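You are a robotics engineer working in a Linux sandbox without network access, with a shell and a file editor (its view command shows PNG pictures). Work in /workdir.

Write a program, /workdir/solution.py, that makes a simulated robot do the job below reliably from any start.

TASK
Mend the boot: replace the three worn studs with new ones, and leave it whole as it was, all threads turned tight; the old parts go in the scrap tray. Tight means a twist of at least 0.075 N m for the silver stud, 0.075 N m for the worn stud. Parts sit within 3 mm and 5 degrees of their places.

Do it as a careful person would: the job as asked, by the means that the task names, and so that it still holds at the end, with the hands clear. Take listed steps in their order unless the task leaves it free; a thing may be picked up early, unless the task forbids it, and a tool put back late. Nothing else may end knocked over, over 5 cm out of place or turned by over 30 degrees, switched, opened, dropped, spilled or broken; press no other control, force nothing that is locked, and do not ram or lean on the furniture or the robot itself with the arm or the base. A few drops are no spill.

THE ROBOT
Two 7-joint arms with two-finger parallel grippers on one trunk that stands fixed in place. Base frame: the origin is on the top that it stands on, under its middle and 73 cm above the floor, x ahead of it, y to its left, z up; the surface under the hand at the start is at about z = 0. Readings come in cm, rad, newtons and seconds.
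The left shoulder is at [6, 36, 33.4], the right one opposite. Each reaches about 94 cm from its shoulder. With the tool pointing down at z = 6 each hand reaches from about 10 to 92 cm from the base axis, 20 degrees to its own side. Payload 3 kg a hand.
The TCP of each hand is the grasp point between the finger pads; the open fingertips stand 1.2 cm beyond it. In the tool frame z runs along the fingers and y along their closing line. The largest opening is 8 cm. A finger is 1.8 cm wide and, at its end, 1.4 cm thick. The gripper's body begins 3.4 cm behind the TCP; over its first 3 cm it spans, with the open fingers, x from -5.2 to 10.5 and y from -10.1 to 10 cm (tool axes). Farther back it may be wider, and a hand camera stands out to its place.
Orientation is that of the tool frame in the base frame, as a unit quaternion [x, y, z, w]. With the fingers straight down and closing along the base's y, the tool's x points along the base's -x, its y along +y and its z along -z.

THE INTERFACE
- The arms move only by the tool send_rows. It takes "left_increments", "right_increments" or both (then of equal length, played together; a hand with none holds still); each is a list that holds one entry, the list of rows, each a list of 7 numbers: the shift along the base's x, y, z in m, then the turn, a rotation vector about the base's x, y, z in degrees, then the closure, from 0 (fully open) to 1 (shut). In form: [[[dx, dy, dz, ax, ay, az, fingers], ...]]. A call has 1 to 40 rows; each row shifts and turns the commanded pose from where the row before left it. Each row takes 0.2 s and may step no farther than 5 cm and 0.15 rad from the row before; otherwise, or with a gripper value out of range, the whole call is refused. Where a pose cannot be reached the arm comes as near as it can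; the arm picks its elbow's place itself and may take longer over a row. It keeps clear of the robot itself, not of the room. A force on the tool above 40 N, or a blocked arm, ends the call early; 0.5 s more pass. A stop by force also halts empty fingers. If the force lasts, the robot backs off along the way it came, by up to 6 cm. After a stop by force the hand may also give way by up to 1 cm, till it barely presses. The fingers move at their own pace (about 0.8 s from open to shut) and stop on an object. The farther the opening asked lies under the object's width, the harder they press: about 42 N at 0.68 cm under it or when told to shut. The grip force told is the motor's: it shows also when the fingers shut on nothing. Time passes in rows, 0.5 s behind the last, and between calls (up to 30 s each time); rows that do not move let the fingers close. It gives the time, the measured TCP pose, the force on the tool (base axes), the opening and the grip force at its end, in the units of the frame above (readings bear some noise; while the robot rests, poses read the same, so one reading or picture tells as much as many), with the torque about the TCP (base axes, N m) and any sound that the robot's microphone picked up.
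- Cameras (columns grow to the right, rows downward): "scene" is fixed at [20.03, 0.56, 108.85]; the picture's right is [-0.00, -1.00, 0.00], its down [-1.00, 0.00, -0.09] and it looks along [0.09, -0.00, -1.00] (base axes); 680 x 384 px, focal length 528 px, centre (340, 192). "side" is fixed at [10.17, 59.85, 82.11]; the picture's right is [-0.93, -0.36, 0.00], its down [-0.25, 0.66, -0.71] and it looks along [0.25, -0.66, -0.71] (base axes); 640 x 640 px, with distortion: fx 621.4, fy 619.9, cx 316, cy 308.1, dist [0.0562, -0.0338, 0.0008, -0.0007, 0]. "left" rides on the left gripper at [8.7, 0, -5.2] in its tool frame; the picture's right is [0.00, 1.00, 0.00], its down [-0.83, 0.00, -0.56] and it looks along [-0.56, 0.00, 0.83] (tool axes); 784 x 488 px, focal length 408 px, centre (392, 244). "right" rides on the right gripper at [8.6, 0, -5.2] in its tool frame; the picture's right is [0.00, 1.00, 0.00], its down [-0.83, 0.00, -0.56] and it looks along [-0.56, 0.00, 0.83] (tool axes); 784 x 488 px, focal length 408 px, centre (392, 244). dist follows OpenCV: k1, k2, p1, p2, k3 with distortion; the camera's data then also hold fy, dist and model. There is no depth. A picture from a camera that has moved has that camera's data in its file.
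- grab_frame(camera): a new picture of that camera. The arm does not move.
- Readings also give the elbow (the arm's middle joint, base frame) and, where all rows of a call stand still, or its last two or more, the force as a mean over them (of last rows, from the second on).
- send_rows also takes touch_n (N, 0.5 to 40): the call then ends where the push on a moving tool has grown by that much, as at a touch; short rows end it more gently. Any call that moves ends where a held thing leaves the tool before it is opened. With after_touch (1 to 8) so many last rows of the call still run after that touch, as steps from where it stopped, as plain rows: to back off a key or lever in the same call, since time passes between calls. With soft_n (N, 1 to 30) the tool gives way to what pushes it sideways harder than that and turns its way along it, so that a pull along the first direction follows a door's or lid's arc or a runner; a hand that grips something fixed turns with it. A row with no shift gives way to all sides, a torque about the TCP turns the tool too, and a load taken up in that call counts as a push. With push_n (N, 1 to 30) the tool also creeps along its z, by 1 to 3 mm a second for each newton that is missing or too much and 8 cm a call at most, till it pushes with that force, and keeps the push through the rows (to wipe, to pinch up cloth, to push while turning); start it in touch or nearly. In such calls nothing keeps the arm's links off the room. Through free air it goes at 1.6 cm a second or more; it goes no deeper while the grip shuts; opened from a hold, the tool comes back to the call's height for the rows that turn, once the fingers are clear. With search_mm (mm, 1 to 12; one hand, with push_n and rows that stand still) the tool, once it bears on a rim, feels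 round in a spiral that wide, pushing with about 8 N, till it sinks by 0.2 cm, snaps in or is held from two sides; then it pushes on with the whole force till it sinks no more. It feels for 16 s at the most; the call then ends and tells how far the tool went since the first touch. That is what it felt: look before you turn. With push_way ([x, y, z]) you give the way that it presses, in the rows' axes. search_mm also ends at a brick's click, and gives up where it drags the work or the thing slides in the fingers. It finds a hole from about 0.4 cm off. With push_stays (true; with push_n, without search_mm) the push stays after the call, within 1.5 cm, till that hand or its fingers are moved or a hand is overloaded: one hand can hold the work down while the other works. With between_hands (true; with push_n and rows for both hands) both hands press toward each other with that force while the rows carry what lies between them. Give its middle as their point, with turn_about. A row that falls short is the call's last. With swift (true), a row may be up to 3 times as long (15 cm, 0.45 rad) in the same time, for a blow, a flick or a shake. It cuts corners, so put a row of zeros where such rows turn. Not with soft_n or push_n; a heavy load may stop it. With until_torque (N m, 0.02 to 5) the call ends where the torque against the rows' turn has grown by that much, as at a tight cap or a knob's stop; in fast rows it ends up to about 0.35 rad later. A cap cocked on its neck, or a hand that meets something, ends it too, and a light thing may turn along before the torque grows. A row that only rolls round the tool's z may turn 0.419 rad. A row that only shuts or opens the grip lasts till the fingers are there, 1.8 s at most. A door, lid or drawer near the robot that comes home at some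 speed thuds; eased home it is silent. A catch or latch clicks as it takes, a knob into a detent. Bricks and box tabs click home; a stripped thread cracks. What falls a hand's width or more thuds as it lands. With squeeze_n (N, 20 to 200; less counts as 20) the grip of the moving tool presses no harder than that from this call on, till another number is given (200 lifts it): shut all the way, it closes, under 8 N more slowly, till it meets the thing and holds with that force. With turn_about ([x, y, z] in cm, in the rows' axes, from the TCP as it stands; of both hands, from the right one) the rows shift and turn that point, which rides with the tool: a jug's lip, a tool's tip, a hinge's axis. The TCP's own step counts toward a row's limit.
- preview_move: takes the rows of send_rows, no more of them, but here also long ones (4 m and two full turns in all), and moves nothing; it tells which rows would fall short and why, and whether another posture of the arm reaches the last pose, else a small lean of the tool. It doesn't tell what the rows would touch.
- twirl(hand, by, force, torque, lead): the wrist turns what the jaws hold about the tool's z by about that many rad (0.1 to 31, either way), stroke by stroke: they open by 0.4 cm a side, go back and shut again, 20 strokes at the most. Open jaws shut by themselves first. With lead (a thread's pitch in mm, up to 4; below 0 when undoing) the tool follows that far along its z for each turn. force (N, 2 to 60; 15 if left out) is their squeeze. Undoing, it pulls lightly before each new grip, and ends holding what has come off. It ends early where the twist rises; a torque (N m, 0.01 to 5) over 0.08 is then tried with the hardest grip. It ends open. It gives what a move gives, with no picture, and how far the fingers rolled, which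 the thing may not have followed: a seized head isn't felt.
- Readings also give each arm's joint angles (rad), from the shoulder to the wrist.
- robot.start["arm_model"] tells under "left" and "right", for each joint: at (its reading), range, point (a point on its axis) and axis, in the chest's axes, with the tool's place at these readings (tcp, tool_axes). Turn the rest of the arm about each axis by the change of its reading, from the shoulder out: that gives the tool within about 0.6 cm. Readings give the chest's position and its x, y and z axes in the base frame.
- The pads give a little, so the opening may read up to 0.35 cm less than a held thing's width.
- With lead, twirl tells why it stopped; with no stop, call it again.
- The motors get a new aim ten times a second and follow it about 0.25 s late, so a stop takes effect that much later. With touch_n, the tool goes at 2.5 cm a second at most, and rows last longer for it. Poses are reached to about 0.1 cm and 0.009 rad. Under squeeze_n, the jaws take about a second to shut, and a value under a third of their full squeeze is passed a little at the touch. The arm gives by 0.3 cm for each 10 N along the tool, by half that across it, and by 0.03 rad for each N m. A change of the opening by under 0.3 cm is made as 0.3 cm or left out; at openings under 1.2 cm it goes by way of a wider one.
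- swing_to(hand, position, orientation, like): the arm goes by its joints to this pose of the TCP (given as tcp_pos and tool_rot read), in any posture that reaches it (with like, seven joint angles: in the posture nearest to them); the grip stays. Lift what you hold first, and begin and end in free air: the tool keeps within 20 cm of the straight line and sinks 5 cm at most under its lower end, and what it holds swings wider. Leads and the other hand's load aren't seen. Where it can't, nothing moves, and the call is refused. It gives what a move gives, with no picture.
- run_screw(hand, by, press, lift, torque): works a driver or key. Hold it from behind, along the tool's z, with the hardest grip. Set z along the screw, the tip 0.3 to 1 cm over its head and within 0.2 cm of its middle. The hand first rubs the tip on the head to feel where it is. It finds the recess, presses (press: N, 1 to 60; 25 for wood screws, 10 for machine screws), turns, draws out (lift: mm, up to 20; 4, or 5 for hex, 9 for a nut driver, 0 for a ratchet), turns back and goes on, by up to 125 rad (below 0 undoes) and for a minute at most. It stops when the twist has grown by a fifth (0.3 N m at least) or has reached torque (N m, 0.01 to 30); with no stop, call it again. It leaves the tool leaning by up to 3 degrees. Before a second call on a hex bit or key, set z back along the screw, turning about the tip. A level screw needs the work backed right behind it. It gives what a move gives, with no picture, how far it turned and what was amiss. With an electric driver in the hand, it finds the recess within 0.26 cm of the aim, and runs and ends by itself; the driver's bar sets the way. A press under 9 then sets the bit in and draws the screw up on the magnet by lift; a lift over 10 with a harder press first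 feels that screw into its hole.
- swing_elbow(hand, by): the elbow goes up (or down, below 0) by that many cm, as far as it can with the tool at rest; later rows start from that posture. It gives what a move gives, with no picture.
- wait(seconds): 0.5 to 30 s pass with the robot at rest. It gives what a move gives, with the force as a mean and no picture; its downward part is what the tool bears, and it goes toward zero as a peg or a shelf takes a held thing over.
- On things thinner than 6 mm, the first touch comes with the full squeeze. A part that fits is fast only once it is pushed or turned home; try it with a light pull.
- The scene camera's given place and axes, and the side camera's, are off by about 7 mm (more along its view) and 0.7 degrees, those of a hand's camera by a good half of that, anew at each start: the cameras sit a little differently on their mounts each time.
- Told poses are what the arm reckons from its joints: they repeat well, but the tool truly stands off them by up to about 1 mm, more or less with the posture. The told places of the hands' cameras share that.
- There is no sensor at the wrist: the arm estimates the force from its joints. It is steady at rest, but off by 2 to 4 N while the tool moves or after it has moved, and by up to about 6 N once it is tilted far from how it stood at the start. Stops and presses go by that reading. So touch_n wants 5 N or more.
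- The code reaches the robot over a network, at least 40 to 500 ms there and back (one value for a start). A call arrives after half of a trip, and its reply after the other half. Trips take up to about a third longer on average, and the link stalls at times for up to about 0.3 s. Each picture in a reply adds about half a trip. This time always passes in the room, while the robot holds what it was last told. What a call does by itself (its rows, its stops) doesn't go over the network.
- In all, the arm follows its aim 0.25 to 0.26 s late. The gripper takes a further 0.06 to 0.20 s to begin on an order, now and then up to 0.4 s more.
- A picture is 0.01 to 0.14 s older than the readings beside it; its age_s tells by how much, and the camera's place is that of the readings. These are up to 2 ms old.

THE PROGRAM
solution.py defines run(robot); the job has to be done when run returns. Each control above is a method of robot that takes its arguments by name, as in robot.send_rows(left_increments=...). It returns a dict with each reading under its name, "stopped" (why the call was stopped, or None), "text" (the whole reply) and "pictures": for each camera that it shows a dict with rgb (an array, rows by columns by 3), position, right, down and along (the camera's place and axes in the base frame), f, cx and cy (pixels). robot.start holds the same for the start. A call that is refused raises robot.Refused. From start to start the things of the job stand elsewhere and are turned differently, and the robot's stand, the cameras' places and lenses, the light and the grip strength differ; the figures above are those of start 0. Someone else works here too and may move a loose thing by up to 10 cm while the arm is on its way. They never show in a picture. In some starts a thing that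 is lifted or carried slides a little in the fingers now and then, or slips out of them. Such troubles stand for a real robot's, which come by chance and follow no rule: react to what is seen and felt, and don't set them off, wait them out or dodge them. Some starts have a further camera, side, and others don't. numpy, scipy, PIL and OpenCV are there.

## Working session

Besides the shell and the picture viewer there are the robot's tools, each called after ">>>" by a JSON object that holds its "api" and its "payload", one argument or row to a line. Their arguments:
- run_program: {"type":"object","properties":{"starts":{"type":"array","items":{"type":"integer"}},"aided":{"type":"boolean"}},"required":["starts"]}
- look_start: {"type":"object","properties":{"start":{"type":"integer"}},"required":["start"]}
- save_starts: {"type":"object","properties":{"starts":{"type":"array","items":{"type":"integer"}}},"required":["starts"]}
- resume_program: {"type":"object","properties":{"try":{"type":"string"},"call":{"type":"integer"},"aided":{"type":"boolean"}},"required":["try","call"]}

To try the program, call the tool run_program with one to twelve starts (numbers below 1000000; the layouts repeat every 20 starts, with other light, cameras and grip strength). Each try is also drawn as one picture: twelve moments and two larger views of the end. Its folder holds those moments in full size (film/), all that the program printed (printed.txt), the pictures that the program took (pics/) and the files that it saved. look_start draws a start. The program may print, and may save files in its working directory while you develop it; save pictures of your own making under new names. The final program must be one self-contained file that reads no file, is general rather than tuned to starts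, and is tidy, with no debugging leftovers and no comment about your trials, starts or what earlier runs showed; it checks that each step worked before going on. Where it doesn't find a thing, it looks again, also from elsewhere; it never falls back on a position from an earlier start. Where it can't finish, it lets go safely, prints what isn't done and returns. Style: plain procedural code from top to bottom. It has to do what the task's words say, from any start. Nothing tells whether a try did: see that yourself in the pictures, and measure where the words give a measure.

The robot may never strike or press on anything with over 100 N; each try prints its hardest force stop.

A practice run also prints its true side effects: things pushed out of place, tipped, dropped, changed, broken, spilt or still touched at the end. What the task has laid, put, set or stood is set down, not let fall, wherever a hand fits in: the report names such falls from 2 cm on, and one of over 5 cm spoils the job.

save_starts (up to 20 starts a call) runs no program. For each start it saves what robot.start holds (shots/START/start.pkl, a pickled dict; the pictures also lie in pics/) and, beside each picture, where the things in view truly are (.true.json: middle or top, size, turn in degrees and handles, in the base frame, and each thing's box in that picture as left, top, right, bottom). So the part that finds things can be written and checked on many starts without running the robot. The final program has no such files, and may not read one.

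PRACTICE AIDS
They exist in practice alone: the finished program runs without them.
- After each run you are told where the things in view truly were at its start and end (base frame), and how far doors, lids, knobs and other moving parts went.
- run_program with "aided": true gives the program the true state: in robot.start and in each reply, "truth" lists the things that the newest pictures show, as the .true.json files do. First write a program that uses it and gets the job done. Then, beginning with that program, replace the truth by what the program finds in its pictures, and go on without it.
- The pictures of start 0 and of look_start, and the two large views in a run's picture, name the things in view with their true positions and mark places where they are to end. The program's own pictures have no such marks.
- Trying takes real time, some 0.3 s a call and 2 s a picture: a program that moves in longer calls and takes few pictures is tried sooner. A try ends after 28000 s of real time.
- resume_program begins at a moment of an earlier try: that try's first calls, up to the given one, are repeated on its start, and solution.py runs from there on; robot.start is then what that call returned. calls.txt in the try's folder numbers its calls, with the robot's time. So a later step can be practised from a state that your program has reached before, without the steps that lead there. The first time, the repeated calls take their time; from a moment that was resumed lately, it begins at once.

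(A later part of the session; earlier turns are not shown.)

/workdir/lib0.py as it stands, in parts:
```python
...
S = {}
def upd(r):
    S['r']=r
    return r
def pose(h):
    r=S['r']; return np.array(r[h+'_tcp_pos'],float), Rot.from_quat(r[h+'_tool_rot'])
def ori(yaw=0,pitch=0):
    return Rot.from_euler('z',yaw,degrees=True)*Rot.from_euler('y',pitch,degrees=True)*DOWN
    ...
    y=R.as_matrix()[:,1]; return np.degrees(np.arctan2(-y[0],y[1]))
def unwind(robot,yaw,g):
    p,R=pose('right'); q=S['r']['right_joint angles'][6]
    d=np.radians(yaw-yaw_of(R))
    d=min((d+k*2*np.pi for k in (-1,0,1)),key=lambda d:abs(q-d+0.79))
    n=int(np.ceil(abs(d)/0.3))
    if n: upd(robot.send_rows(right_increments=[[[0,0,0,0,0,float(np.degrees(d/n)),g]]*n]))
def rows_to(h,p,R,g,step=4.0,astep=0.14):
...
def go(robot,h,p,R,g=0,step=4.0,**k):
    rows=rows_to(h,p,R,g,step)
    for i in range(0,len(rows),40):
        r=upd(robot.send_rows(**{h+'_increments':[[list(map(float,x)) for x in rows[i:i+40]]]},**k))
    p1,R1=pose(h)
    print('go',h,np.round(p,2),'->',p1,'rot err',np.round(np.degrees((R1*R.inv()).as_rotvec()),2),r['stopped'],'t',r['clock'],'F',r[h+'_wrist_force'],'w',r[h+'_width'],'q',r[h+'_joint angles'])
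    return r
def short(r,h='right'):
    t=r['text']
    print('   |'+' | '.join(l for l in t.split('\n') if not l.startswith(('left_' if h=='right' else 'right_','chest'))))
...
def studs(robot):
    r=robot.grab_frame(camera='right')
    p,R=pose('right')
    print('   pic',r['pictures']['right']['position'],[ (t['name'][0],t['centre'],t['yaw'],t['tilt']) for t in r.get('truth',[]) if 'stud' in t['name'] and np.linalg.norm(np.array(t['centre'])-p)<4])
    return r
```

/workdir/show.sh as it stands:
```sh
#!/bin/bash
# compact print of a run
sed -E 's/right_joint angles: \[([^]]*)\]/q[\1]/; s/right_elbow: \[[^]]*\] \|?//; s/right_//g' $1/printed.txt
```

```bash
cd /workdir; ./show.sh runs/005_start0; ls runs/005_start0/pics | grep png | tr '\n' ' '
```

```text
go right [36.63  9.29 22.13] -> [36.61  9.25 22.14] rot err [-0.16 -0.01 -0.09] None t 184.2 F [0.5, -0.7, -1.5] w 1.52 q [-0.274, 0.48, 1.311, 2.175, -0.606, 0.923, -3.484]
go right [36.63  9.29 22.13] -> [36.66  9.35 22.1 ] rot err [ 0.11  0.   -0.23] None t 189.1 F [-1.3, 0.0, -0.4] w 1.52 q [0.386, 0.169, 0.599, 2.197, -0.131, 0.806, 1.072]
   pic [28.04  9.39 27.4 ] [('w', [36.6, 9.4, 21.1], -90.0, 1)]
[36.66, 9.34, 22.1] [0.002, 1.0, 0.001, 0.0] [28.04  9.38 27.4 ] [0.0026 1.     0.0039] [ 0.5621  0.0017 -0.8271] [0.386, 0.169, 0.599, 2.199, -0.129, 0.805, 1.072]
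[36.66, 9.34, 22.1] [0.002, 1.0, 0.001, 0.0] [28.04  9.38 27.4 ] [0.0026 1.     0.0039] [ 0.5621  0.0017 -0.8271] [0.386, 0.169, 0.599, 2.199, -0.129, 0.805, 1.072]
[36.66, 9.34, 22.1] [0.002, 1.0, 0.001, 0.0] [28.04  9.38 27.4 ] [0.0026 1.     0.0039] [ 0.5621  0.0017 -0.8271] [0.386, 0.169, 0.599, 2.199, -0.129, 0.805, 1.072]
[36.77, 9.35, 22.07] [0.002, 1.0, 0.001, 0.0] [28.12  9.38 27.37] [0.0029 1.     0.0035] [ 0.5625  0.0013 -0.8268] [0.384, 0.171, 0.599, 2.196, -0.131, 0.806, 1.07]
[36.77, 9.35, 22.08] [0.002, 1.0, 0.001, 0.0] [28.12  9.38 27.37] [0.0028 1.     0.0036] [ 0.5626  0.0014 -0.8268] [0.384, 0.171, 0.599, 2.196, -0.131, 0.806, 1.07]
[36.77, 9.35, 22.08] [0.002, 1.0, 0.001, 0.0] [28.12  9.38 27.37] [0.0028 1.     0.0036] [ 0.5626  0.0014 -0.8268] [0.384, 0.171, 0.599, 2.196, -0.131, 0.806, 1.07]
[36.85, 9.35, 22.07] [0.002, 1.0, 0.001, 0.0] [28.24  9.35 27.37] [0.0027 1.     0.0034] [ 0.5623  0.0014 -0.827 ] [0.384, 0.173, 0.597, 2.194, -0.133, 0.806, 1.07]
[36.85, 9.35, 22.07] [0.002, 1.0, 0.001, 0.0] [28.24  9.35 27.37] [0.0026 1.     0.0035] [ 0.5624  0.0015 -0.8269] [0.384, 0.173, 0.597, 2.194, -0.133, 0.806, 1.07]
go right [32.  24.5 24. ] -> [32.05 24.49 24.09] rot err [ 0.11 -0.11 -0.23] None t 199.5 F [0.3, -1.0, -1.1] w 1.52 q [0.661, 0.487, 0.581, 1.726, -0.307, 1.019, 1.356]
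go right [32.  24.5  6. ] -> [31.97 24.5   5.95] rot err [-0.23  0.    0.23] None t 201.2 F [-0.4, -1.5, 0.2] w 1.52 q [0.749, 0.785, 0.456, 1.744, -0.487, 0.731, 1.456]
   pic [23.32 24.49 11.23] [('w', [31.9, 24.5, 5.0], -90.0, 1)]
   |clock: 203.5 | tcp_pos: [32.0, 24.47, 3.5] | tool_rot: [-0.002, 1.0, -0.002, -0.001] | wrist_force: [-0.7, -1.2, 0.8] | wrist_torque: [0.02, -0.05, -0.03] | width: 1.52 | finger_force: 20.8 | q[0.768, 0.834, 0.431, 1.726, -0.503, 0.698, 1.463] |  right joints allow a turn about the tool's z of: [1.396, -5.411] | stopped in row 7 (right hand): the force on the tool changed by as much as was asked; the commanded pose now lies on the row's line, as far along as the tool got
   pic [23.36 24.46  8.76] [('w', [32.0, 24.5, 2.5], -90.0, 1)]
   |clock: 204.9 | tcp_pos: [32.0, 24.46, 3.49] | tool_rot: [-0.002, 1.0, -0.002, -0.001] | wrist_force: [-0.6, -1.0, 0.0] | mean force: [-0.65, -1.03, 0.06] | wrist_torque: [0.01, -0.05, -0.02] | width: 3.0 | finger_force: 0.0 | q[0.768, 0.834, 0.431, 1.726, -0.503, 0.698, 1.463] |  right joints allow a turn about the tool's z of: [1.396, -5.411]
go right [32.   24.46  8.49] -> [31.98 24.41  8.46] rot err [ 0.   -0.11  0.  ] None t 206.0 F [-0.3, 0.7, -1.1] w 3.0 q [0.738, 0.733, 0.469, 1.759, -0.456, 0.763, 1.436]
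   pic [23.35 24.39 13.77] []
go right [32.  24.5 26. ] -> [32.02 24.59 26.01] rot err [ 0.   -0.11 -0.23] None t 207.9 F [-0.1, -0.3, -1.0] w 3.0 q [0.675, 0.463, 0.571, 1.702, -0.283, 1.059, 1.34]
go right [ 33 -24  26] -> [ 32.96 -24.01  25.98] rot err [ 0.11  0.23 -0.11] None t 211.3 F [0.3, 0.4, -0.9] w 3.0 q [0.271, -0.75, 0.164, 2.93, 0.14, 0.963, 0.311]
go right [ 33 -24   8] -> [ 33.07 -24.06   8.  ] rot err [-0.23  0.11  0.  ] None t 213.1 F [-0.3, -0.1, 0.3] w 3.0 q [-0.255, -0.063, 0.749, 3.028, 0.243, 0.168, 0.255]
   pic [ 24.46 -24.05  13.3 ] []
go right [ 33.  -24.    3.8] -> [ 33.04 -24.03   3.81] rot err [ 0.11 -0.11  0.  ] None t 215.0 F [0.4, 0.8, -0.2] w 3.0 q [-0.035, 0.209, 0.188, 2.909, -1.005, 0.045, 1.155]
   |clock: 216.6 | tcp_pos: [33.01, -24.04, 3.78] | tool_rot: [0.0, 1.0, 0.001, 0.001] | wrist_force: [0.2, 1.0, -0.3] | mean force: [0.16, 0.89, -0.2] | wrist_torque: [-0.11, 0.02, 0.06] | width: 1.52 | finger_force: 20.4 | q[-0.033, 0.209, 0.188, 2.909, -1.005, 0.044, 1.155] |  right joints allow a turn about the tool's z of: [2.443, -5.061]
   pic [ 24.36 -24.03   9.06] [('s', [33.0, -24.0, 3.0], -90.0, 0)]
go right [ 33 -24   8] -> [ 33.07 -24.02   8.03] rot err [-0.11  0.    0.  ] None t 218.3 F [-0.1, -0.4, -0.4] w 1.52 q [-0.499, -0.08, 1.044, 3.021, 0.396, 0.176, 0.152]
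   pic [ 24.43 -23.98  13.29] [('s', [33.0, -24.0, 7.3], -90.0, 0)]
go right [ 33 -24  24] -> [ 32.94 -23.95  23.93] rot err [0.23 0.11 0.23] None t 220.0 F [0.0, -0.8, -0.9] w 1.52 q [-0.15, -0.829, 0.649, 2.937, 0.564, 0.998, -0.009]
go right [36.62  9.3  24.  ] -> [36.7   9.24 24.12] rot err [ 0.11 -0.11 -0.11] None t 222.5 F [-0.4, -1.0, -0.3] w 1.52 q [-0.915, -0.374, 1.838, 2.166, 0.457, 0.922, 0.654]
go right [36.62  9.3  19.5 ] -> [36.57  9.21 19.4 ] rot err [-0.11  0.    0.11] None t 223.5 F [-0.2, 0.4, 0.4] w 1.52 q [-1.03, -0.456, 1.974, 2.19, 0.567, 0.846, 0.585]
   pic [27.93  9.24 24.69] [('s', [36.6, 9.2, 18.7], -90.0, 0)]
   |clock: 226.4 | tcp_pos: [36.58, 9.32, 18.66] | tool_rot: [0.0, 1.0, -0.002, 0.0] | wrist_force: [-0.4, 0.5, 0.5] | wrist_torque: [-0.13, -0.15, 0.0] | width: 1.52 | finger_force: 20.2 | q[-1.049, -0.473, 1.998, 2.189, 0.588, 0.838, 0.572] |  right joints allow a turn about the tool's z of: [1.745, -4.538] | stopped in row 10 (right hand): the force on the tool changed by as much as was asked; the commanded pose now lies on the row's line, as far along as the tool got
   pic [27.97  9.34 23.9 ] [('s', [36.6, 9.3, 17.9], -90.0, 0)]
   |clock: 253.7 | tcp_pos: [36.61, 9.31, 18.61] | tool_rot: [0.001, 1.0, -0.002, -0.002] | wrist_force: [-1.0, -0.7, 0.2] | mean force: [-1.02, -0.52, 0.17] | wrist_torque: [0.09, -0.11, -0.02] | width: 2.48 | finger_force: 0.1 | q[-0.932, -0.67, 1.841, 2.162, 0.819, 0.963, 0.429] |  fingers rolled: 6.283 | strokes: 3
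   pic [28.01  9.34 23.88] [('s', [36.6, 9.3, 17.8], -89.0, 0)]
   |clock: 318.1 | tcp_pos: [36.6, 9.32, 18.32] | tool_rot: [0.65, 0.76, -0.001, -0.001] | wrist_force: [-0.5, -0.2, -0.1] | mean force: [-0.46, -0.15, -0.17] | wrist_torque: [-0.11, 0.03, -0.12] | width: 2.48 | finger_force: 0.0 | q[-0.873, -0.899, 1.726, 2.14, 1.035, 1.119, 1.724] |  fingers rolled: 17.104 | strokes: 6
   pic [35.27 17.86 23.61] [('s', [36.6, 9.3, 17.5], 9.0, 0)]
   |clock: 375.4 | tcp_pos: [36.61, 9.31, 18.1] | tool_rot: [-0.625, 0.781, 0.0, -0.003] | wrist_force: [-0.7, -0.3, -0.3] | mean force: [-0.61, -0.41, -0.23] | wrist_torque: [-0.08, -0.17, -0.15] | width: 2.41 | finger_force: 0.1 | q[-1.18, -0.389, 2.14, 2.201, 0.469, 0.787, -0.7] |  fingers rolled: 9.495 | strokes: 6 | stopped: the twist at the wrist rose to the torque asked for
   pic [34.75  0.88 23.43] [('s', [36.6, 9.3, 17.3], 167.0, 0)]
go right [36.61  9.31 21.1 ] -> [36.62  9.26 21.11] rot err [0. 0. 0.] None t 376.9 F [-1.8, 0.4, -1.0] w 3.0 q [-1.114, -0.326, 2.063, 2.19, 0.393, 0.838, -0.649]
   pic [34.74  0.85 26.42] [('s', [36.6, 9.3, 17.3], 167.0, 0)]
031_right.png 033_right.png 035_right.png 037_right.png 040_right.png 042_right.png 044_right.png 046_right.png 048_right.png 051_right.png 054_right.png 057_right.png 061_right.png 065_right.png 067_right.png 071_right.png 074_right.png 077_right.png 080_right.png 083_right.png 085_right.png 
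```

```bash
cd /workdir; cat > kin.py <<'EOF'
import pickle, numpy as np
from scipy.spatial.transform import Rotation as Rot
from scipy.optimize import least_squares
np.set_printoptions(suppress=True,precision=3,linewidth=200)
d0=pickle.load(open('/workdir/shots/0/start.pkl','rb'))
def fk(h,q,model=d0['arm_model']):
    m=model[h]; R=np.eye(3); t=np.zeros(3); pts=[]
    for a,p,ax,qq in zip(m['at'],m['point'],m['axis'],q):
        pts.append(R@np.array(p)+t+[0,0,33.4])
        Rj=Rot.from_rotvec(np.array(ax)/np.linalg.norm(ax)*(qq-a)).as_matrix()
        t=t+R@(np.array(p)-Rj@np.array(p)); R=R@Rj
    return R@np.array(m['tcp'])+t+[0,0,33.4], R@np.array(m['tool_axes']).T, np.array(pts)
def ik(h,p,R,q0):
    rg=np.array(d0['arm_model'][h]['range'])
    def f(q):
        a,B,_=fk(h,q); return np.r_[a-p,20*Rot.from_matrix(B@R.T).as_rotvec(),0.01*(q-q0)]
    s=least_squares(f,np.clip(q0,rg[:,0]+1e-3,rg[:,1]-1e-3),bounds=(rg[:,0],rg[:,1]))
    return s.x,np.linalg.norm(s.fun[:6])
EOF
python3 - <<'EOF'
from kin import *
for s in range(20):
    d=pickle.load(open(f'shots/{s}/start.pkl','rb'))
    print(s,[(round(d['pictures'][h]['f'],1),d['pictures'][h]['rgb'].shape[:2],d['pictures'][h].get('dist')) for h in ('right','left')], np.array(d['right_joint angles']))
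R=np.diag([-1.,1,-1])
rng=np.random.default_rng(0)
rg=np.array(d0['arm_model']['right']['range'])
for p in ([27,-34,3.8],[27,-29,3.8],[27,-24,3.8],[27,-34,10]):
    print(p)
    out=[]
    for i in range(25):
        q,e=ik('right',np.array(p),R,rng.uniform(rg[:,0],rg[:,1])*0.7)
        if e<0.05: out.append(np.r_[q,fk('right',q)[2][3]])
    for o in sorted(out,key=lambda o:o[4])[::2]: print('  ',o)
EOF
```

```text
0 [(408.4, (488, 784), None), (408.4, (488, 784), None)] [ 0.075 -0.29   0.077  2.161  0.023  1.269  0.143]
1 [(408.4, (488, 784), None), (408.4, (488, 784), None)] [ 0.077 -0.49   0.079  2.389  0.038  1.243  0.134]
2 [(408.4, (488, 784), None), (408.4, (488, 784), None)] [ 0.045 -0.119  0.051  2.025  0.007  1.236  0.094]
3 [(408.4, (488, 784), None), (408.4, (488, 784), None)] [ 0.08  -0.38   0.166  2.288  0.066  1.23   0.215]
4 [(408.4, (488, 784), None), (408.4, (488, 784), None)] [ 0.026 -0.087 -0.014  1.861 -0.005  1.368  0.01 ]
5 [(408.4, (488, 784), None), (408.4, (488, 784), None)] [ 0.    -0.208 -0.007  2.079 -0.002  1.272 -0.009]
6 [(408.4, (488, 784), None), (408.4, (488, 784), None)] [-0.017 -0.176  0.003  2.028  0.     1.29  -0.014]
7 [(408.4, (488, 784), None), (408.4, (488, 784), None)] [ 0.091 -0.429  0.133  2.255  0.058  1.312  0.197]
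8 [(408.4, (488, 784), None), (408.4, (488, 784), None)] [-0.082 -0.199 -0.017  2.04  -0.003  1.3   -0.099]
9 [(408.4, (488, 784), None), (408.4, (488, 784), None)] [ 0.038 -0.093  0.007  1.948  0.002  1.285  0.045]
10 [(408.4, (488, 784), None), (408.4, (488, 784), None)] [ 0.396  0.068  0.084  1.915 -0.007  1.159  0.482]
11 [(408.4, (488, 784), None), (408.4, (488, 784), None)] [-0.204 -0.391 -0.021  2.201 -0.01   1.332 -0.222]
12 [(408.4, (488, 784), None), (408.4, (488, 784), None)] [ 0.23  -0.187  0.103  1.965  0.019  1.361  0.326]
13 [(408.4, (488, 784), None), (408.4, (488, 784), None)] [ 0.106 -0.332  0.154  2.344  0.056  1.126  0.229]
14 [(408.4, (488, 784), None), (408.4, (488, 784), None)] [ 0.099 -0.398  0.124  2.211  0.052  1.325  0.204]
15 [(408.4, (488, 784), None), (408.4, (488, 784), None)] [ 0.042 -0.269 -0.01   2.023 -0.002  1.388  0.033]
16 [(408.4, (488, 784), None), (408.4, (488, 784), None)] [-0.021 -0.264  0.014  2.217  0.002  1.192 -0.009]
17 [(408.4, (488, 784), None), (408.4, (488, 784), None)] [ 0.026 -0.182  0.044  1.984  0.009  1.337  0.068]
18 [(408.4, (488, 784), None), (408.4, (488, 784), None)] [ 0.061 -0.124  0.086  1.988  0.01   1.276  0.141]
19 [(408.4, (488, 784), None), (408.4, (488, 784), None)] [ 0.11  -0.496  0.112  2.292  0.056  1.344  0.197]
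[27, -34, 3.8]
   [  0.121   0.277  -0.13    2.743  -2.862  -0.129  -3.423  22.519 -35.072  61.566]
   [  0.127   0.275  -0.162   2.75   -2.791  -0.127  -3.519  22.454 -35.249  61.61 ]
   [  0.133   0.271  -0.202   2.763  -2.695  -0.124  -3.648  22.336 -35.493  61.683]
   [ -0.507   0.186   0.179   2.969  -1.862   0.034   1.531  18.792 -41.429  62.963]
   [  1.467  -0.495  -1.98    3.037  -1.787   0.463   1.251  11.684 -54.589  59.653]
   [ -1.675   0.497   1.163   3.037  -1.787   0.465   1.25   11.652 -54.632  59.628]
   [  1.708   0.374  -1.063   3.024   1.778   0.332  -1.113  11.051 -19.88   61.36 ]
   [  0.951   0.195  -0.412   2.983   1.826   0.08   -1.281  16.549 -26.901  62.947]
   [  0.815   0.188  -0.286   2.976   1.844   0.055  -1.311  17.091 -27.643  62.967]
   [  0.21    0.212   0.247   2.91    2.044  -0.058  -1.593  19.722 -31.013  62.622]
[27, -29, 3.8]
   [  0.365   0.292  -0.141   2.711  -2.862  -0.147  -3.189  22.212 -31.051  61.324]
   [  0.409   0.28   -0.293   2.758  -2.531  -0.14   -3.621  21.937 -31.698  61.589]
   [ -1.635   0.831   1.231   3.037  -1.817   0.801   1.368  12.13  -61.653  52.67 ]
   [  1.507  -0.829  -1.911   3.037  -1.816   0.799   1.369  12.167 -61.602  52.729]
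   [ -0.735   0.22    0.609   2.981  -1.733   0.127   1.597  19.19  -41.558  62.763]
   [ -0.955   0.262   0.806   2.989  -1.728   0.19    1.565  18.763 -43.741  62.455]
   [  1.738   0.304  -0.925   2.994   1.728   0.244  -0.898  10.141 -20.914  62.077]
   [  1.818   0.337  -0.991   2.998   1.73    0.284  -0.883   9.09  -20.04   61.735]
   [  1.925   0.397  -1.072   3.004   1.736   0.351  -0.859   7.29  -18.615  61.026]
   [  1.254   0.206  -0.495   2.976   1.739   0.099  -0.972  13.955 -24.321  62.852]
   [ -0.862  -0.833   1.911   3.037   1.816   0.802  -0.724  -4.527 -11.791  52.638]
   [  0.322   0.222   0.354   2.904   1.939  -0.082  -1.271  18.845 -28.694  62.532]
[27, -24, 3.8]
   [ -2.495  -0.318   2.862   2.673  -2.649  -0.183  -3.247  21.272 -27.317  60.938]
   [  1.944  -0.578  -1.97    2.969  -1.699   0.533   1.627  20.363 -51.805  58.119]
   [ -0.818   0.311   0.891   2.956  -1.627   0.241   1.677  20.662 -42.27   61.908]
   [ -0.15    0.197   0.281   2.952  -1.568   0.054   1.693  20.141 -35.832  62.846]
   [  0.849   0.2    -0.625   3.037  -1.112  -0.13    1.341  18.101 -29.572  63.054]
   [  0.36    0.207   0.497   2.975   1.411  -0.099  -0.563  17.334 -27.533  62.843]
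   [  0.984   0.189  -0.088   2.953   1.55    0.017  -0.652  14.363 -24.724  62.895]
   [  1.302   0.205  -0.387   2.952   1.577   0.077  -0.655  12.695 -23.419  62.794]
   [  1.727   0.271  -0.778   2.954   1.612   0.189  -0.645   9.522 -21.156  62.285]
   [  0.009   0.318   0.815   2.891   1.691  -0.231  -0.897  21.204 -29.866  61.653]
   [ -0.725  -0.877   1.907   2.984   1.775   0.835  -0.524  -8.333 -12.912  51.524]
[27, -34, 10]
   [  1.101   0.1    -1.106   2.779  -2.862  -0.329  -3.41   15.672 -33.246  64.48 ]
   [ -1.838  -0.155   1.771   2.801  -2.676  -0.344  -3.648  15.508 -31.864  64.375]
   [ -0.908   0.1     1.103   2.779   2.862  -0.329  -2.684  16.016 -36.875  64.479]
```

```bash
cd /workdir; sed -n 54,69p runs/005_start0/calls.txt | tr '\n' ';'; python3 -c "
import cv2,numpy as np
a=cv2.imread('runs/005_start0/pics/074_right.png')[300:488,260:540]
b=cv2.imread('runs/005_start0/pics/067_right.png')[300:488,260:540]
c=cv2.imread('runs/005_start0/pics/085_right.png')[200:388,260:540]
d=cv2.imread('runs/005_start0/pics/061_right.png')[300:488,260:540]
cv2.imwrite('tmp/a.png',cv2.resize(np.vstack([np.hstack([a,b]),np.hstack([c,d])]),None,fx=2.4,fy=2.4,interpolation=cv2.INTER_CUBIC))"
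```

```text
54 218.3 s send_rows;55 218.4 s grab_frame;56 220.0 s send_rows;57 222.5 s send_rows;58 223.5 s send_rows;59 223.7 s grab_frame;60 226.4 s send_rows;61 226.5 s grab_frame;62 253.7 s twirl;63 253.8 s grab_frame;64 318.1 s twirl;65 318.3 s grab_frame;66 375.4 s twirl;67 375.5 s grab_frame;68 376.9 s send_rows;69 377.0 s grab_frame;
```

View /workdir/tmp/a.png

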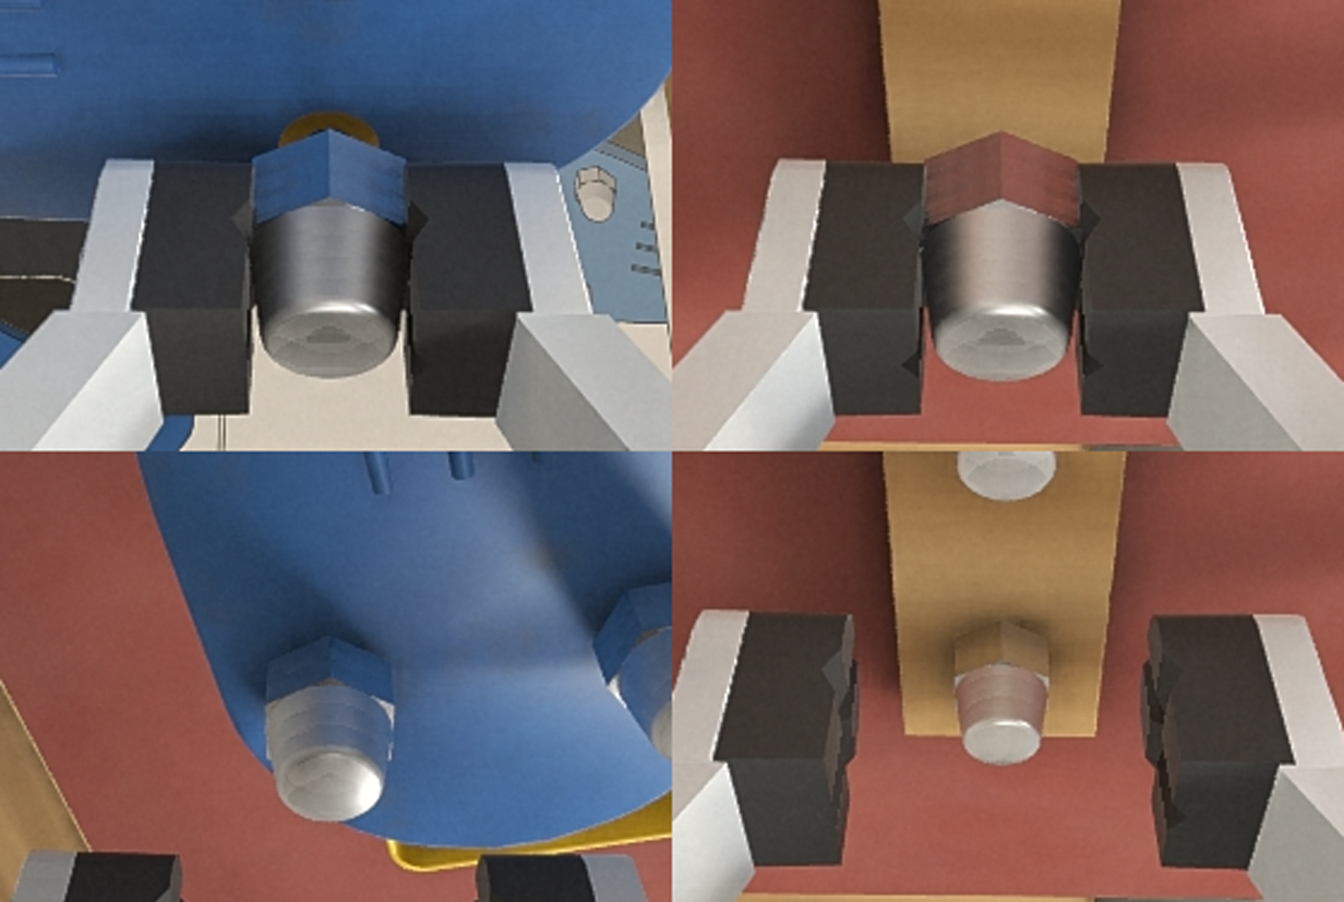

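```bash
cd /workdir; cat lib0.py > solution.py; cat >> solution.py <<'EOF'
def tr(r):
    p,R=pose('right')
    print('      ->',r['right_tcp_pos'],'F',r['right_wrist_force'],r['right_width'],r['stopped'],[ (t['name'][0],t['centre'],t['yaw'],t['tilt']) for t in r.get('truth',[]) if 'stud' in t['name'] and np.linalg.norm(np.array(t['centre'])-p)<4], [l for l in r['text'].split('\n') if 'sound' in l or 'heard' in l or 'went' in l or 'rolled' in l])
def run(robot):
    upd(robot.start)
    g=1-3.0/8
    for off in (0.4,0.3,0.22,0.15):
        print('OFF',off)
        unwind(robot,60,1)
        go(robot,'right',[36.62,9.3-off,19.5],ori(60),1)
        r=upd(robot.send_rows(right_increments=[[[0,0,-0.001,0,0,0,1]]*15],touch_n=5)); tr(r)
        studs(robot)
        r=upd(robot.send_rows(right_increments=[[[0,0,0,0,0,0,1]]*5],push_n=5)); tr(r)
        r=upd(robot.send_rows(right_increments=[[[0,0,0,0,0,-6,1]]*20],push_n=5)); tr(r)
        studs(robot)
        r=upd(robot.send_rows(right_increments=[[[0,0,0.0005,0,0,0,1]]*8],touch_n=5)); tr(r)
        studs(robot)
        r=upd(robot.send_rows(right_increments=[[[0,0,0,0,0,7,1]]*20])); tr(r)
        r=upd(robot.send_rows(right_increments=[[[0,0,0.001,0,0,0,1]]*8],touch_n=5)); tr(r)
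        studs(robot)
    print('SEARCH')
    go(robot,'right',[36.62,9.3-0.35,19.5],ori(60),1)
    r=upd(robot.send_rows(right_increments=[[[0,0,-0.001,0,0,0,1]]*15],touch_n=5)); tr(r)
    r=upd(robot.send_rows(right_increments=[[[0,0,0,0,0,0,1]]*5],push_n=6,search_mm=5)); short(r); tr(r)
    studs(robot)
    r=upd(robot.send_rows(right_increments=[[[0,0,0,0,0,-6,1]]*20],push_n=5)); tr(r)
    r=upd(robot.send_rows(right_increments=[[[0,0,0.0005,0,0,0,1]]*8],touch_n=5)); tr(r)
    studs(robot)
EOF
```

```text
(no output)
```

>>> {"api": "resume_program", "payload": {
  "try": "005_start0",
  "call": 58,
  "aided": true
}}

```text
start 0: the program ran to its end; ended at 318 s after 55 calls; force stops 0; side effects: stud is still touched; picture: runs/006_start0/film.png
truly, at the start (base frame, cm): silver stud middle [32.3, 9.3, 17.3], turned -90.0 degrees; silver stud middle [27.0, -24.0, 3.0], turned -90.0 degrees; silver stud middle [33.0, -24.0, 3.0], turned -90.0 degrees; silver stud middle [37.5, -3.3, 17.3], turned -90.0 degrees; silver stud middle [32.3, -9.1, 17.3], turned -90.0 degrees; silver stud middle [39.0, -24.0, 3.0], turned -90.0 degrees; worn stud middle [36.6, 9.3, 17.0], turned -90.0 degrees; worn stud middle [31.6, -3.3, 17.0], turned -90.0 degrees; worn stud middle [37.4, -9.1, 17.0], turned -90.0 degrees; scrap tray top [32.0, 24.5, 1.6], turned -90.0 degrees; mounted football boot middle [34.5, -0.4, 9.0], turned -90.0 degrees; football boot leaflet middle [62.1, -0.3, 13.3], turned -90.0 degrees
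truly, at the end (base frame, cm): silver stud middle [32.5, 9.3, 17.3], turned -90.0 degrees; silver stud middle [27.0, -24.0, 3.0], turned -90.0 degrees; silver stud middle [36.8, 9.3, 17.8], turned -150.0 degrees; silver stud middle [37.5, -3.3, 17.3], turned -90.0 degrees; silver stud middle [32.3, -9.1, 17.3], turned -90.0 degrees; silver stud middle [39.0, -24.0, 3.0], turned -90.0 degrees; worn stud middle [32.0, 24.4, 2.5], turned -90.0 degrees; worn stud middle [31.6, -3.3, 17.0], turned -90.0 degrees; worn stud middle [37.4, -9.1, 17.0], turned -90.0 degrees; scrap tray top [32.0, 24.5, 1.6], turned -90.0 degrees; mounted football boot middle [34.6, -0.5, 9.0], turned -90.0 degrees; red work board middle [35.0, -0.5, 1.2], turned -90.0 degrees; scrap tray middle [32.0, 24.5, 2.5], turned -90.0 degrees; football boot leaflet middle [62.1, -0.3, 13.3], turned -90.0 degrees

   pic [32.37 16.92 24.03] [('s', [36.7, 9.3, 17.8], -150.0, 0)]
      -> [36.64, 9.42, 18.7] F [0.6, 3.4, -0.6] 1.48 stopped in row 2 (right hand): the force on the tool changed by as much as was asked; the commanded pose now lies on the row's line, as far along as the tool got [('s', [36.7, 9.3, 17.8], -150.0, 0)] []
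   pic [32.38 16.91 24.04] [('s', [36.7, 9.3, 17.8], -150.0, 0)]
      -> [36.66, 9.21, 18.74] F [-0.2, 0.6, -0.8] 1.48 None [('s', [36.7, 9.3, 17.9], -10.0, 0)] []
      -> [36.64, 9.2, 19.5] F [-0.2, 0.6, -0.5] 1.48 None [('s', [36.7, 9.3, 18.3], -10.0, 0)] []
   pic [35.12  0.75 24.78] [('s', [36.7, 9.3, 18.3], -10.0, 0)]
SEARCH
go right [36.62  8.95 19.5 ] -> [36.65  8.92 19.48] rot err [-0.1  -0.06 -0.1 ] None t 305.2 F [-0.1, 0.5, -0.9] w 1.48 q [-1.056, -0.415, 2.002, 2.203, 0.518, 0.827, -0.433]
      -> [36.64, 9.11, 19.0] F [-0.8, 3.7, -0.6] 1.48 stopped in row 7 (right hand): the force on the tool changed by as much as was asked; the commanded pose now lies on the row's line, as far along as the tool got [('s', [36.8, 9.3, 17.9], -30.0, 0)] []
   |clock: 311.8 | right_tcp_pos: [36.66, 9.13, 18.96] | right_tool_rot: [-0.5, 0.866, -0.001, 0.001] | right_wrist_force: [-0.8, 1.4, -0.1] | right_mean force: [-1.78, 0.96, 6.29] | right_wrist_torque: [-0.18, -0.1, -0.07] | right_width: 1.48 | right_finger_force: 19.6 | right_joint angles: [-1.068, -0.431, 2.019, 2.199, 0.538, 0.822, -0.445] | right_elbow: [4.6, -18.01, 60.59] | right joints allow a turn about the tool's z of: [2.793, -3.491] | the right tool went since the first touch: [0.01, 0.03, -0.03] | stopped in row 5 (right hand): it sank and bears again, or is held from two sides; the commanded pose is now the measured one
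      -> [36.66, 9.13, 18.96] F [-0.8, 1.4, -0.1] 1.48 stopped in row 5 (right hand): it sank and bears again, or is held from two sides; the commanded pose is now the measured one [('s', [36.8, 9.3, 17.9], -30.0, 0)] ['the right tool went since the first touch: [0.01, 0.03, -0.03]']
   pic [32.33  1.65 24.25] [('s', [36.8, 9.3, 17.9], -30.0, 0)]
      -> [36.67, 9.43, 18.89] F [0.9, 7.6, 3.9] 1.48 None [('s', [36.8, 9.3, 17.8], -150.0, 0)] []
      -> [36.68, 9.44, 18.88] F [-0.4, -0.2, 0.4] 1.48 stopped in row 2 (right hand): the force on the tool changed by as much as was asked; the commanded pose now lies on the row's line, as far along as the tool got [('s', [36.8, 9.3, 17.8], -150.0, 0)] []
   pic [32.33 16.86 24.25] [('s', [36.8, 9.3, 17.8], -150.0, 0)]
```

```bash
cd /workdir; ./show.sh runs/006_start0 | cut -c1-420
```

```text
OFF 0.4
go right [36.62  8.9  19.5 ] -> [36.62  8.91 19.49] rot err [ 0.06 -0.1   0.1 ] None t 225.9 F [-0.2, 0.2, -0.2] w 1.48 q [-1.18, -0.325, 2.138, 2.217, 0.387, 0.782, -0.347]
      -> [36.6, 8.93, 18.87] F [-0.6, 0.0, 1.7] 1.48 stopped in row 9 (right hand): the force on the tool changed by as much as was asked; the commanded pose now lies on the row's line, as far along as the tool got [('s', [36.6, 8.9, 17.9], -30.0, 0)] []
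   pic [32.29  1.45 24.14] [('s', [36.6, 8.9, 17.9], -30.0, 0)]
      -> [36.62, 8.95, 18.86] F [-1.0, -1.1, 6.3] 1.48 None [('s', [36.6, 9.0, 17.9], -30.0, 0)] []
      -> [36.61, 8.96, 18.86] F [0.5, 0.4, 2.4] 1.48 None [('s', [36.6, 8.9, 17.9], -150.0, 0)] []
   pic [32.23 16.43 24.15] [('s', [36.6, 8.9, 17.9], -150.0, 0)]
      -> [36.57, 8.9, 19.07] F [-0.5, -0.2, 0.0] 1.48 None [('s', [36.6, 8.9, 18.1], -149.0, 0)] []
   pic [32.19 16.34 24.34] [('s', [36.6, 8.9, 18.1], -149.0, 0)]
      -> [36.59, 8.92, 19.11] F [0.5, -0.3, -0.3] 1.48 None [('s', [36.6, 8.9, 18.1], -10.0, 1)] []
      -> [36.57, 8.9, 19.87] F [-0.2, 0.1, -1.4] 1.48 None [('s', [36.6, 8.9, 18.9], -10.0, 1)] []
   pic [35.1   0.42 25.2 ] [('s', [36.6, 8.9, 18.9], -10.0, 1)]
OFF 0.3
go right [36.62  9.   19.5 ] -> [36.63  9.   19.45] rot err [-0.06  0.1  -0.41] None t 246.6 F [-0.9, -0.4, 0.4] w 1.48 q [-1.14, -0.356, 2.094, 2.208, 0.435, 0.801, -0.37]
      -> [36.58, 9.05, 18.88] F [-0.9, -0.4, 1.0] 1.48 stopped in row 9 (right hand): the force on the tool changed by as much as was asked; the commanded pose now lies on the row's line, as far along as the tool got [('s', [36.6, 9.0, 17.9], -30.0, 0)] []
   pic [32.26  1.59 24.18] [('s', [36.6, 9.0, 17.9], -30.0, 0)]
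      -> [36.63, 9.2, 18.83] F [-0.7, 2.4, 2.2] 1.48 None [('s', [36.7, 9.3, 17.9], -30.0, 0)] []
      -> [36.59, 9.4, 18.77] F [1.6, 11.6, 2.9] 1.48 None [('s', [36.7, 9.3, 17.8], -150.0, 0)] []
   pic [32.32 16.89 24.07] [('s', [36.7, 9.3, 17.8], -150.0, 0)]
      -> [36.59, 9.4, 18.77] F [0.3, 1.0, 0.5] 1.48 stopped in row 2 (right hand): the force on the tool changed by as much as was asked; the commanded pose now lies on the row's line, as far along as the tool got [('s', [36.7, 9.3, 17.8], -150.0, 0)] []
   pic [32.35 16.89 24.1 ] [('s', [36.7, 9.3, 17.8], -150.0, 0)]
      -> [36.67, 9.23, 18.81] F [1.2, -5.7, 1.5] 1.48 None [('s', [36.7, 9.3, 17.9], -10.0, 0)] []
      -> [36.62, 9.45, 19.56] F [-0.6, -0.1, -1.0] 1.48 None [('s', [36.6, 9.6, 18.6], -11.0, 0)] []
   pic [35.11  0.97 24.87] [('s', [36.6, 9.6, 18.6], -11.0, 0)]
OFF 0.22
go right [36.62  9.08 19.5 ] -> [36.65  9.12 19.54] rot err [ 0.31 -0.08 -0.16] None t 266.4 F [0.8, -0.7, -0.1] w 1.48 q [-1.11, -0.372, 2.063, 2.208, 0.464, 0.801, -0.394]
      -> [36.59, 9.2, 18.79] F [-0.5, 0.6, 0.8] 1.48 stopped in row 9 (right hand): the force on the tool changed by as much as was asked; the commanded pose now lies on the row's line, as far along as the tool got [('s', [36.7, 9.3, 17.9], -30.0, 0)] []
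   pic [32.28  1.68 24.03] [('s', [36.7, 9.3, 17.9], -30.0, 0)]
      -> [36.6, 9.19, 18.79] F [-3.5, 1.0, 5.8] 1.48 None [('s', [36.7, 9.3, 17.9], -31.0, 0)] []
      -> [36.64, 9.42, 18.74] F [-2.0, 8.0, 5.2] 1.48 None [('s', [36.7, 9.3, 17.8], -150.0, 0)] []
   pic [32.31 16.92 24.  ] [('s', [36.7, 9.3, 17.8], -150.0, 0)]
      -> [36.64, 9.42, 18.74] F [0.1, 0.7, -1.2] 1.48 stopped in row 2 (right hand): the force on the tool changed by as much as was asked; the commanded pose now lies on the row's line, as far along as the tool got [('s', [36.7, 9.3, 17.8], -150.0, 0)] []
   pic [32.32 16.91 24.01] [('s', [36.7, 9.3, 17.8], -150.0, 0)]
      -> [36.66, 9.23, 18.76] F [0.4, -6.9, -0.5] 1.48 None [('s', [36.7, 9.3, 17.9], -10.0, 0)] []
      -> [36.6, 9.42, 19.52] F [-0.8, 0.6, -0.2] 1.48 None [('s', [36.6, 9.6, 18.6], -10.0, 0)] []
   pic [35.1   0.94 24.81] [('s', [36.6, 9.6, 18.6], -10.0, 0)]
OFF 0.15
go right [36.62  9.15 19.5 ] -> [36.6   9.21 19.53] rot err [-0.24 -0.27  0.  ] None t 286.2 F [-0.7, -0.1, -1.2] w 1.48 q [-1.073, -0.407, 2.026, 2.197, 0.494, 0.822, -0.412]
      -> [36.62, 9.18, 18.77] F [-1.2, 0.4, 0.2] 1.48 stopped in row 9 (right hand): the force on the tool changed by as much as was asked; the commanded pose now lies on the row's line, as far along as the tool got [('s', [36.7, 9.3, 17.9], -30.0, 0)] []
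   pic [32.27  1.74 24.08] [('s', [36.7, 9.3, 17.9], -30.0, 0)]
      -> [36.63, 9.18, 18.76] F [-2.4, -1.7, 5.3] 1.48 None [('s', [36.7, 9.3, 17.9], -30.0, 0)] []
      -> [36.64, 9.42, 18.7] F [0.0, 5.3, 3.9] 1.48 None [('s', [36.7, 9.3, 17.8], -150.0, 0)] []
   pic [32.37 16.92 24.03] [('s', [36.7, 9.3, 17.8], -150.0, 0)]
      -> [36.64, 9.42, 18.7] F [0.6, 3.4, -0.6] 1.48 stopped in row 2 (right hand): the force on the tool changed by as much as was asked; the commanded pose now lies on the row's line, as far along as the tool got [('s', [36.7, 9.3, 17.8], -150.0, 0)] []
   pic [32.38 16.91 24.04] [('s', [36.7, 9.3, 17.8], -150.0, 0)]
      -> [36.66, 9.21, 18.74] F [-0.2, 0.6, -0.8] 1.48 None [('s', [36.7, 9.3, 17.9], -10.0, 0)] []
      -> [36.64, 9.2, 19.5] F [-0.2, 0.6, -0.5] 1.48 None [('s', [36.7, 9.3, 18.3], -10.0, 0)] []
   pic [35.12  0.75 24.78] [('s', [36.7, 9.3, 18.3], -10.0, 0)]
SEARCH
go right [36.62  8.95 19.5 ] -> [36.65  8.92 19.48] rot err [-0.1  -0.06 -0.1 ] None t 305.2 F [-0.1, 0.5, -0.9] w 1.48 q [-1.056, -0.415, 2.002, 2.203, 0.518, 0.827, -0.433]
      -> [36.64, 9.11, 19.0] F [-0.8, 3.7, -0.6] 1.48 stopped in row 7 (right hand): the force on the tool changed by as much as was asked; the commanded pose now lies on the row's line, as far along as the tool got [('s', [36.8, 9.3, 17.9], -30.0, 0)] []
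   |clock: 311.8 | tcp_pos: [36.66, 9.13, 18.96] | tool_rot: [-0.5, 0.866, -0.001, 0.001] | wrist_force: [-0.8, 1.4, -0.1] | mean force: [-1.78, 0.96, 6.29] | wrist_torque: [-0.18, -0.1, -0.07] | width: 1.48 | finger_force: 19.6 | q[-1.068, -0.431, 2.019, 2.199, 0.538, 0.822, -0.445] |  right joints allow a turn about the tool's z of: [2.793, -3.491] | the right tool went since the first touch: [0.01, 0.03, -0.03] | 
      -> [36.66, 9.13, 18.96] F [-0.8, 1.4, -0.1] 1.48 stopped in row 5 (right hand): it sank and bears again, or is held from two sides; the commanded pose is now the measured one [('s', [36.8, 9.3, 17.9], -30.0, 0)] ['the right tool went since the first touch: [0.01, 0.03, -0.03]']
   pic [32.33  1.65 24.25] [('s', [36.8, 9.3, 17.9], -30.0, 0)]
      -> [36.67, 9.43, 18.89] F [0.9, 7.6, 3.9] 1.48 None [('s', [36.8, 9.3, 17.8], -150.0, 0)] []
      -> [36.68, 9.44, 18.88] F [-0.4, -0.2, 0.4] 1.48 stopped in row 2 (right hand): the force on the tool changed by as much as was asked; the commanded pose now lies on the row's line, as far along as the tool got [('s', [36.8, 9.3, 17.8], -150.0, 0)] []
   pic [32.33 16.86 24.25] [('s', [36.8, 9.3, 17.8], -150.0, 0)]
```

```bash
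cd /workdir; sed -i "s/^def unwind(robot,yaw,g):/def unwind(robot,yaw,g,h='right'):/; s/p,R=pose('right'); q=S\['r'\]\['right_joint angles'\]\[6\]/p,R=pose(h); q=S['r'][h+'_joint angles'][6]/; s/if n: upd(robot.send_rows(right_increments=\[\[\[0,0,0,0,0,float(np.degrees(d\/n)),g\]\]\*n\]))/if n: upd(robot.send_rows(**{h+'_increments':[[[0,0,0,0,0,float(np.degrees(d\/n)),g]]*n]}))/" lib0.py; grep -n -A6 "def unwind" lib0.py
cat lib0.py > solution.py; cat >> solution.py <<'EOF'
D=[]
def snap(robot,h,tag):
    r=robot.grab_frame(camera=h); p,R=pose(h)
    D.append(dict(tag=tag,h=h,p=p,q=R.as_quat(),pic=r['pictures'][h],truth=r.get('truth'),w=S['r'][h+'_width']))
    return r
def near(r,p):
    return [ (t['name'][0],t['centre'],t['yaw'],t['tilt']) for t in r.get('truth',[]) if 'stud' in t['name'] and np.linalg.norm(np.array(t['centre'])-p)<4]
def rows(robot,h,rw,**k):
    r=upd(robot.send_rows(**{h+'_increments':[rw]},**k)); short(r,h); return r
def run(robot):
    upd(robot.start)
    go(robot,'left',[55,38,52],ori())
    go(robot,'right',[35,-5,40],ori(0,20))
    T=snap(robot,'right','over')['truth']
    worn=sorted([np.array(t['centre']) for t in T if t['name']=='worn stud'],key=lambda c:-c[1])
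    new=sorted([np.array(t['centre']) for t in T if t['name']=='silver stud' and t['centre'][2]<8],key=lambda c:c[0])
    w=worn[1]
    for yaw,pitch,dz in [(0,25,7),(0,0,5),(90,0,5),(180,0,5)]:
        if yaw: unwind(robot,yaw,0)
        R=ori(yaw,pitch); go(robot,'right',w-dz*R.as_matrix()[:,2],R); snap(robot,'right','worn')
    unwind(robot,0,0)
    go(robot,'right',[35,-20,40],ori())
    go(robot,'right',[55,-38,52],ori())
    go(robot,'left',[40,5,40],ori())
    for yaw,pitch,dz in [(0,25,7),(-90,0,5),(0,0,5),(90,0,5)]:
        R=ori(yaw,pitch); go(robot,'left',w-dz*R.as_matrix()[:,2],R); snap(robot,'left','worn')
    n=new[0]; g=1-3/8
    go(robot,'left',[n[0],n[1],24],ori(60)); snap(robot,'left','rackhigh')
    go(robot,'left',n+[0,0,5.5],ori(60),g); snap(robot,'left','rack')
    go(robot,'left',n+[0,0,5.5],ori(120),g); snap(robot,'left','rack')
    go(robot,'left',n+[0,0,1.5],ori(120),g)
    rows(robot,'left',[[0,0,-0.002,0,0,0,g]]*8,touch_n=5)
    rows(robot,'left',[[0,0,0.001,0,0,0,g],[0,0,0,0,0,0,1]])
    r=snap(robot,'left','grip'); print(near(r,pose('left')[0]))
    robot.grab_frame(camera='scene')
    p0=pose('left')[0]
    r=go(robot,'left',p0+[0,0,20],ori(120),1); r=snap(robot,'left','held'); print(near(r,pose('left')[0]))
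    r=go(robot,'left',[w[0],w[1],23],ori(0),1); r=snap(robot,'left','held'); print(near(r,pose('left')[0]))
    pickle.dump(D,open('data.pkl','wb'))
EOF
```

```text
15:def unwind(robot,yaw,g,h='right'):
16-    p,R=pose(h); q=S['r'][h+'_joint angles'][6]
17-    d=np.radians(yaw-yaw_of(R))
18-    d=min((d+k*2*np.pi for k in (-1,0,1)),key=lambda d:abs(q-d+0.79))
19-    n=int(np.ceil(abs(d)/0.3))
20-    if n: upd(robot.send_rows(**{h+'_increments':[[[0,0,0,0,0,float(np.degrees(d/n)),g]]*n]}))
21-def rows_to(h,p,R,g,step=4.0,astep=0.14):
```

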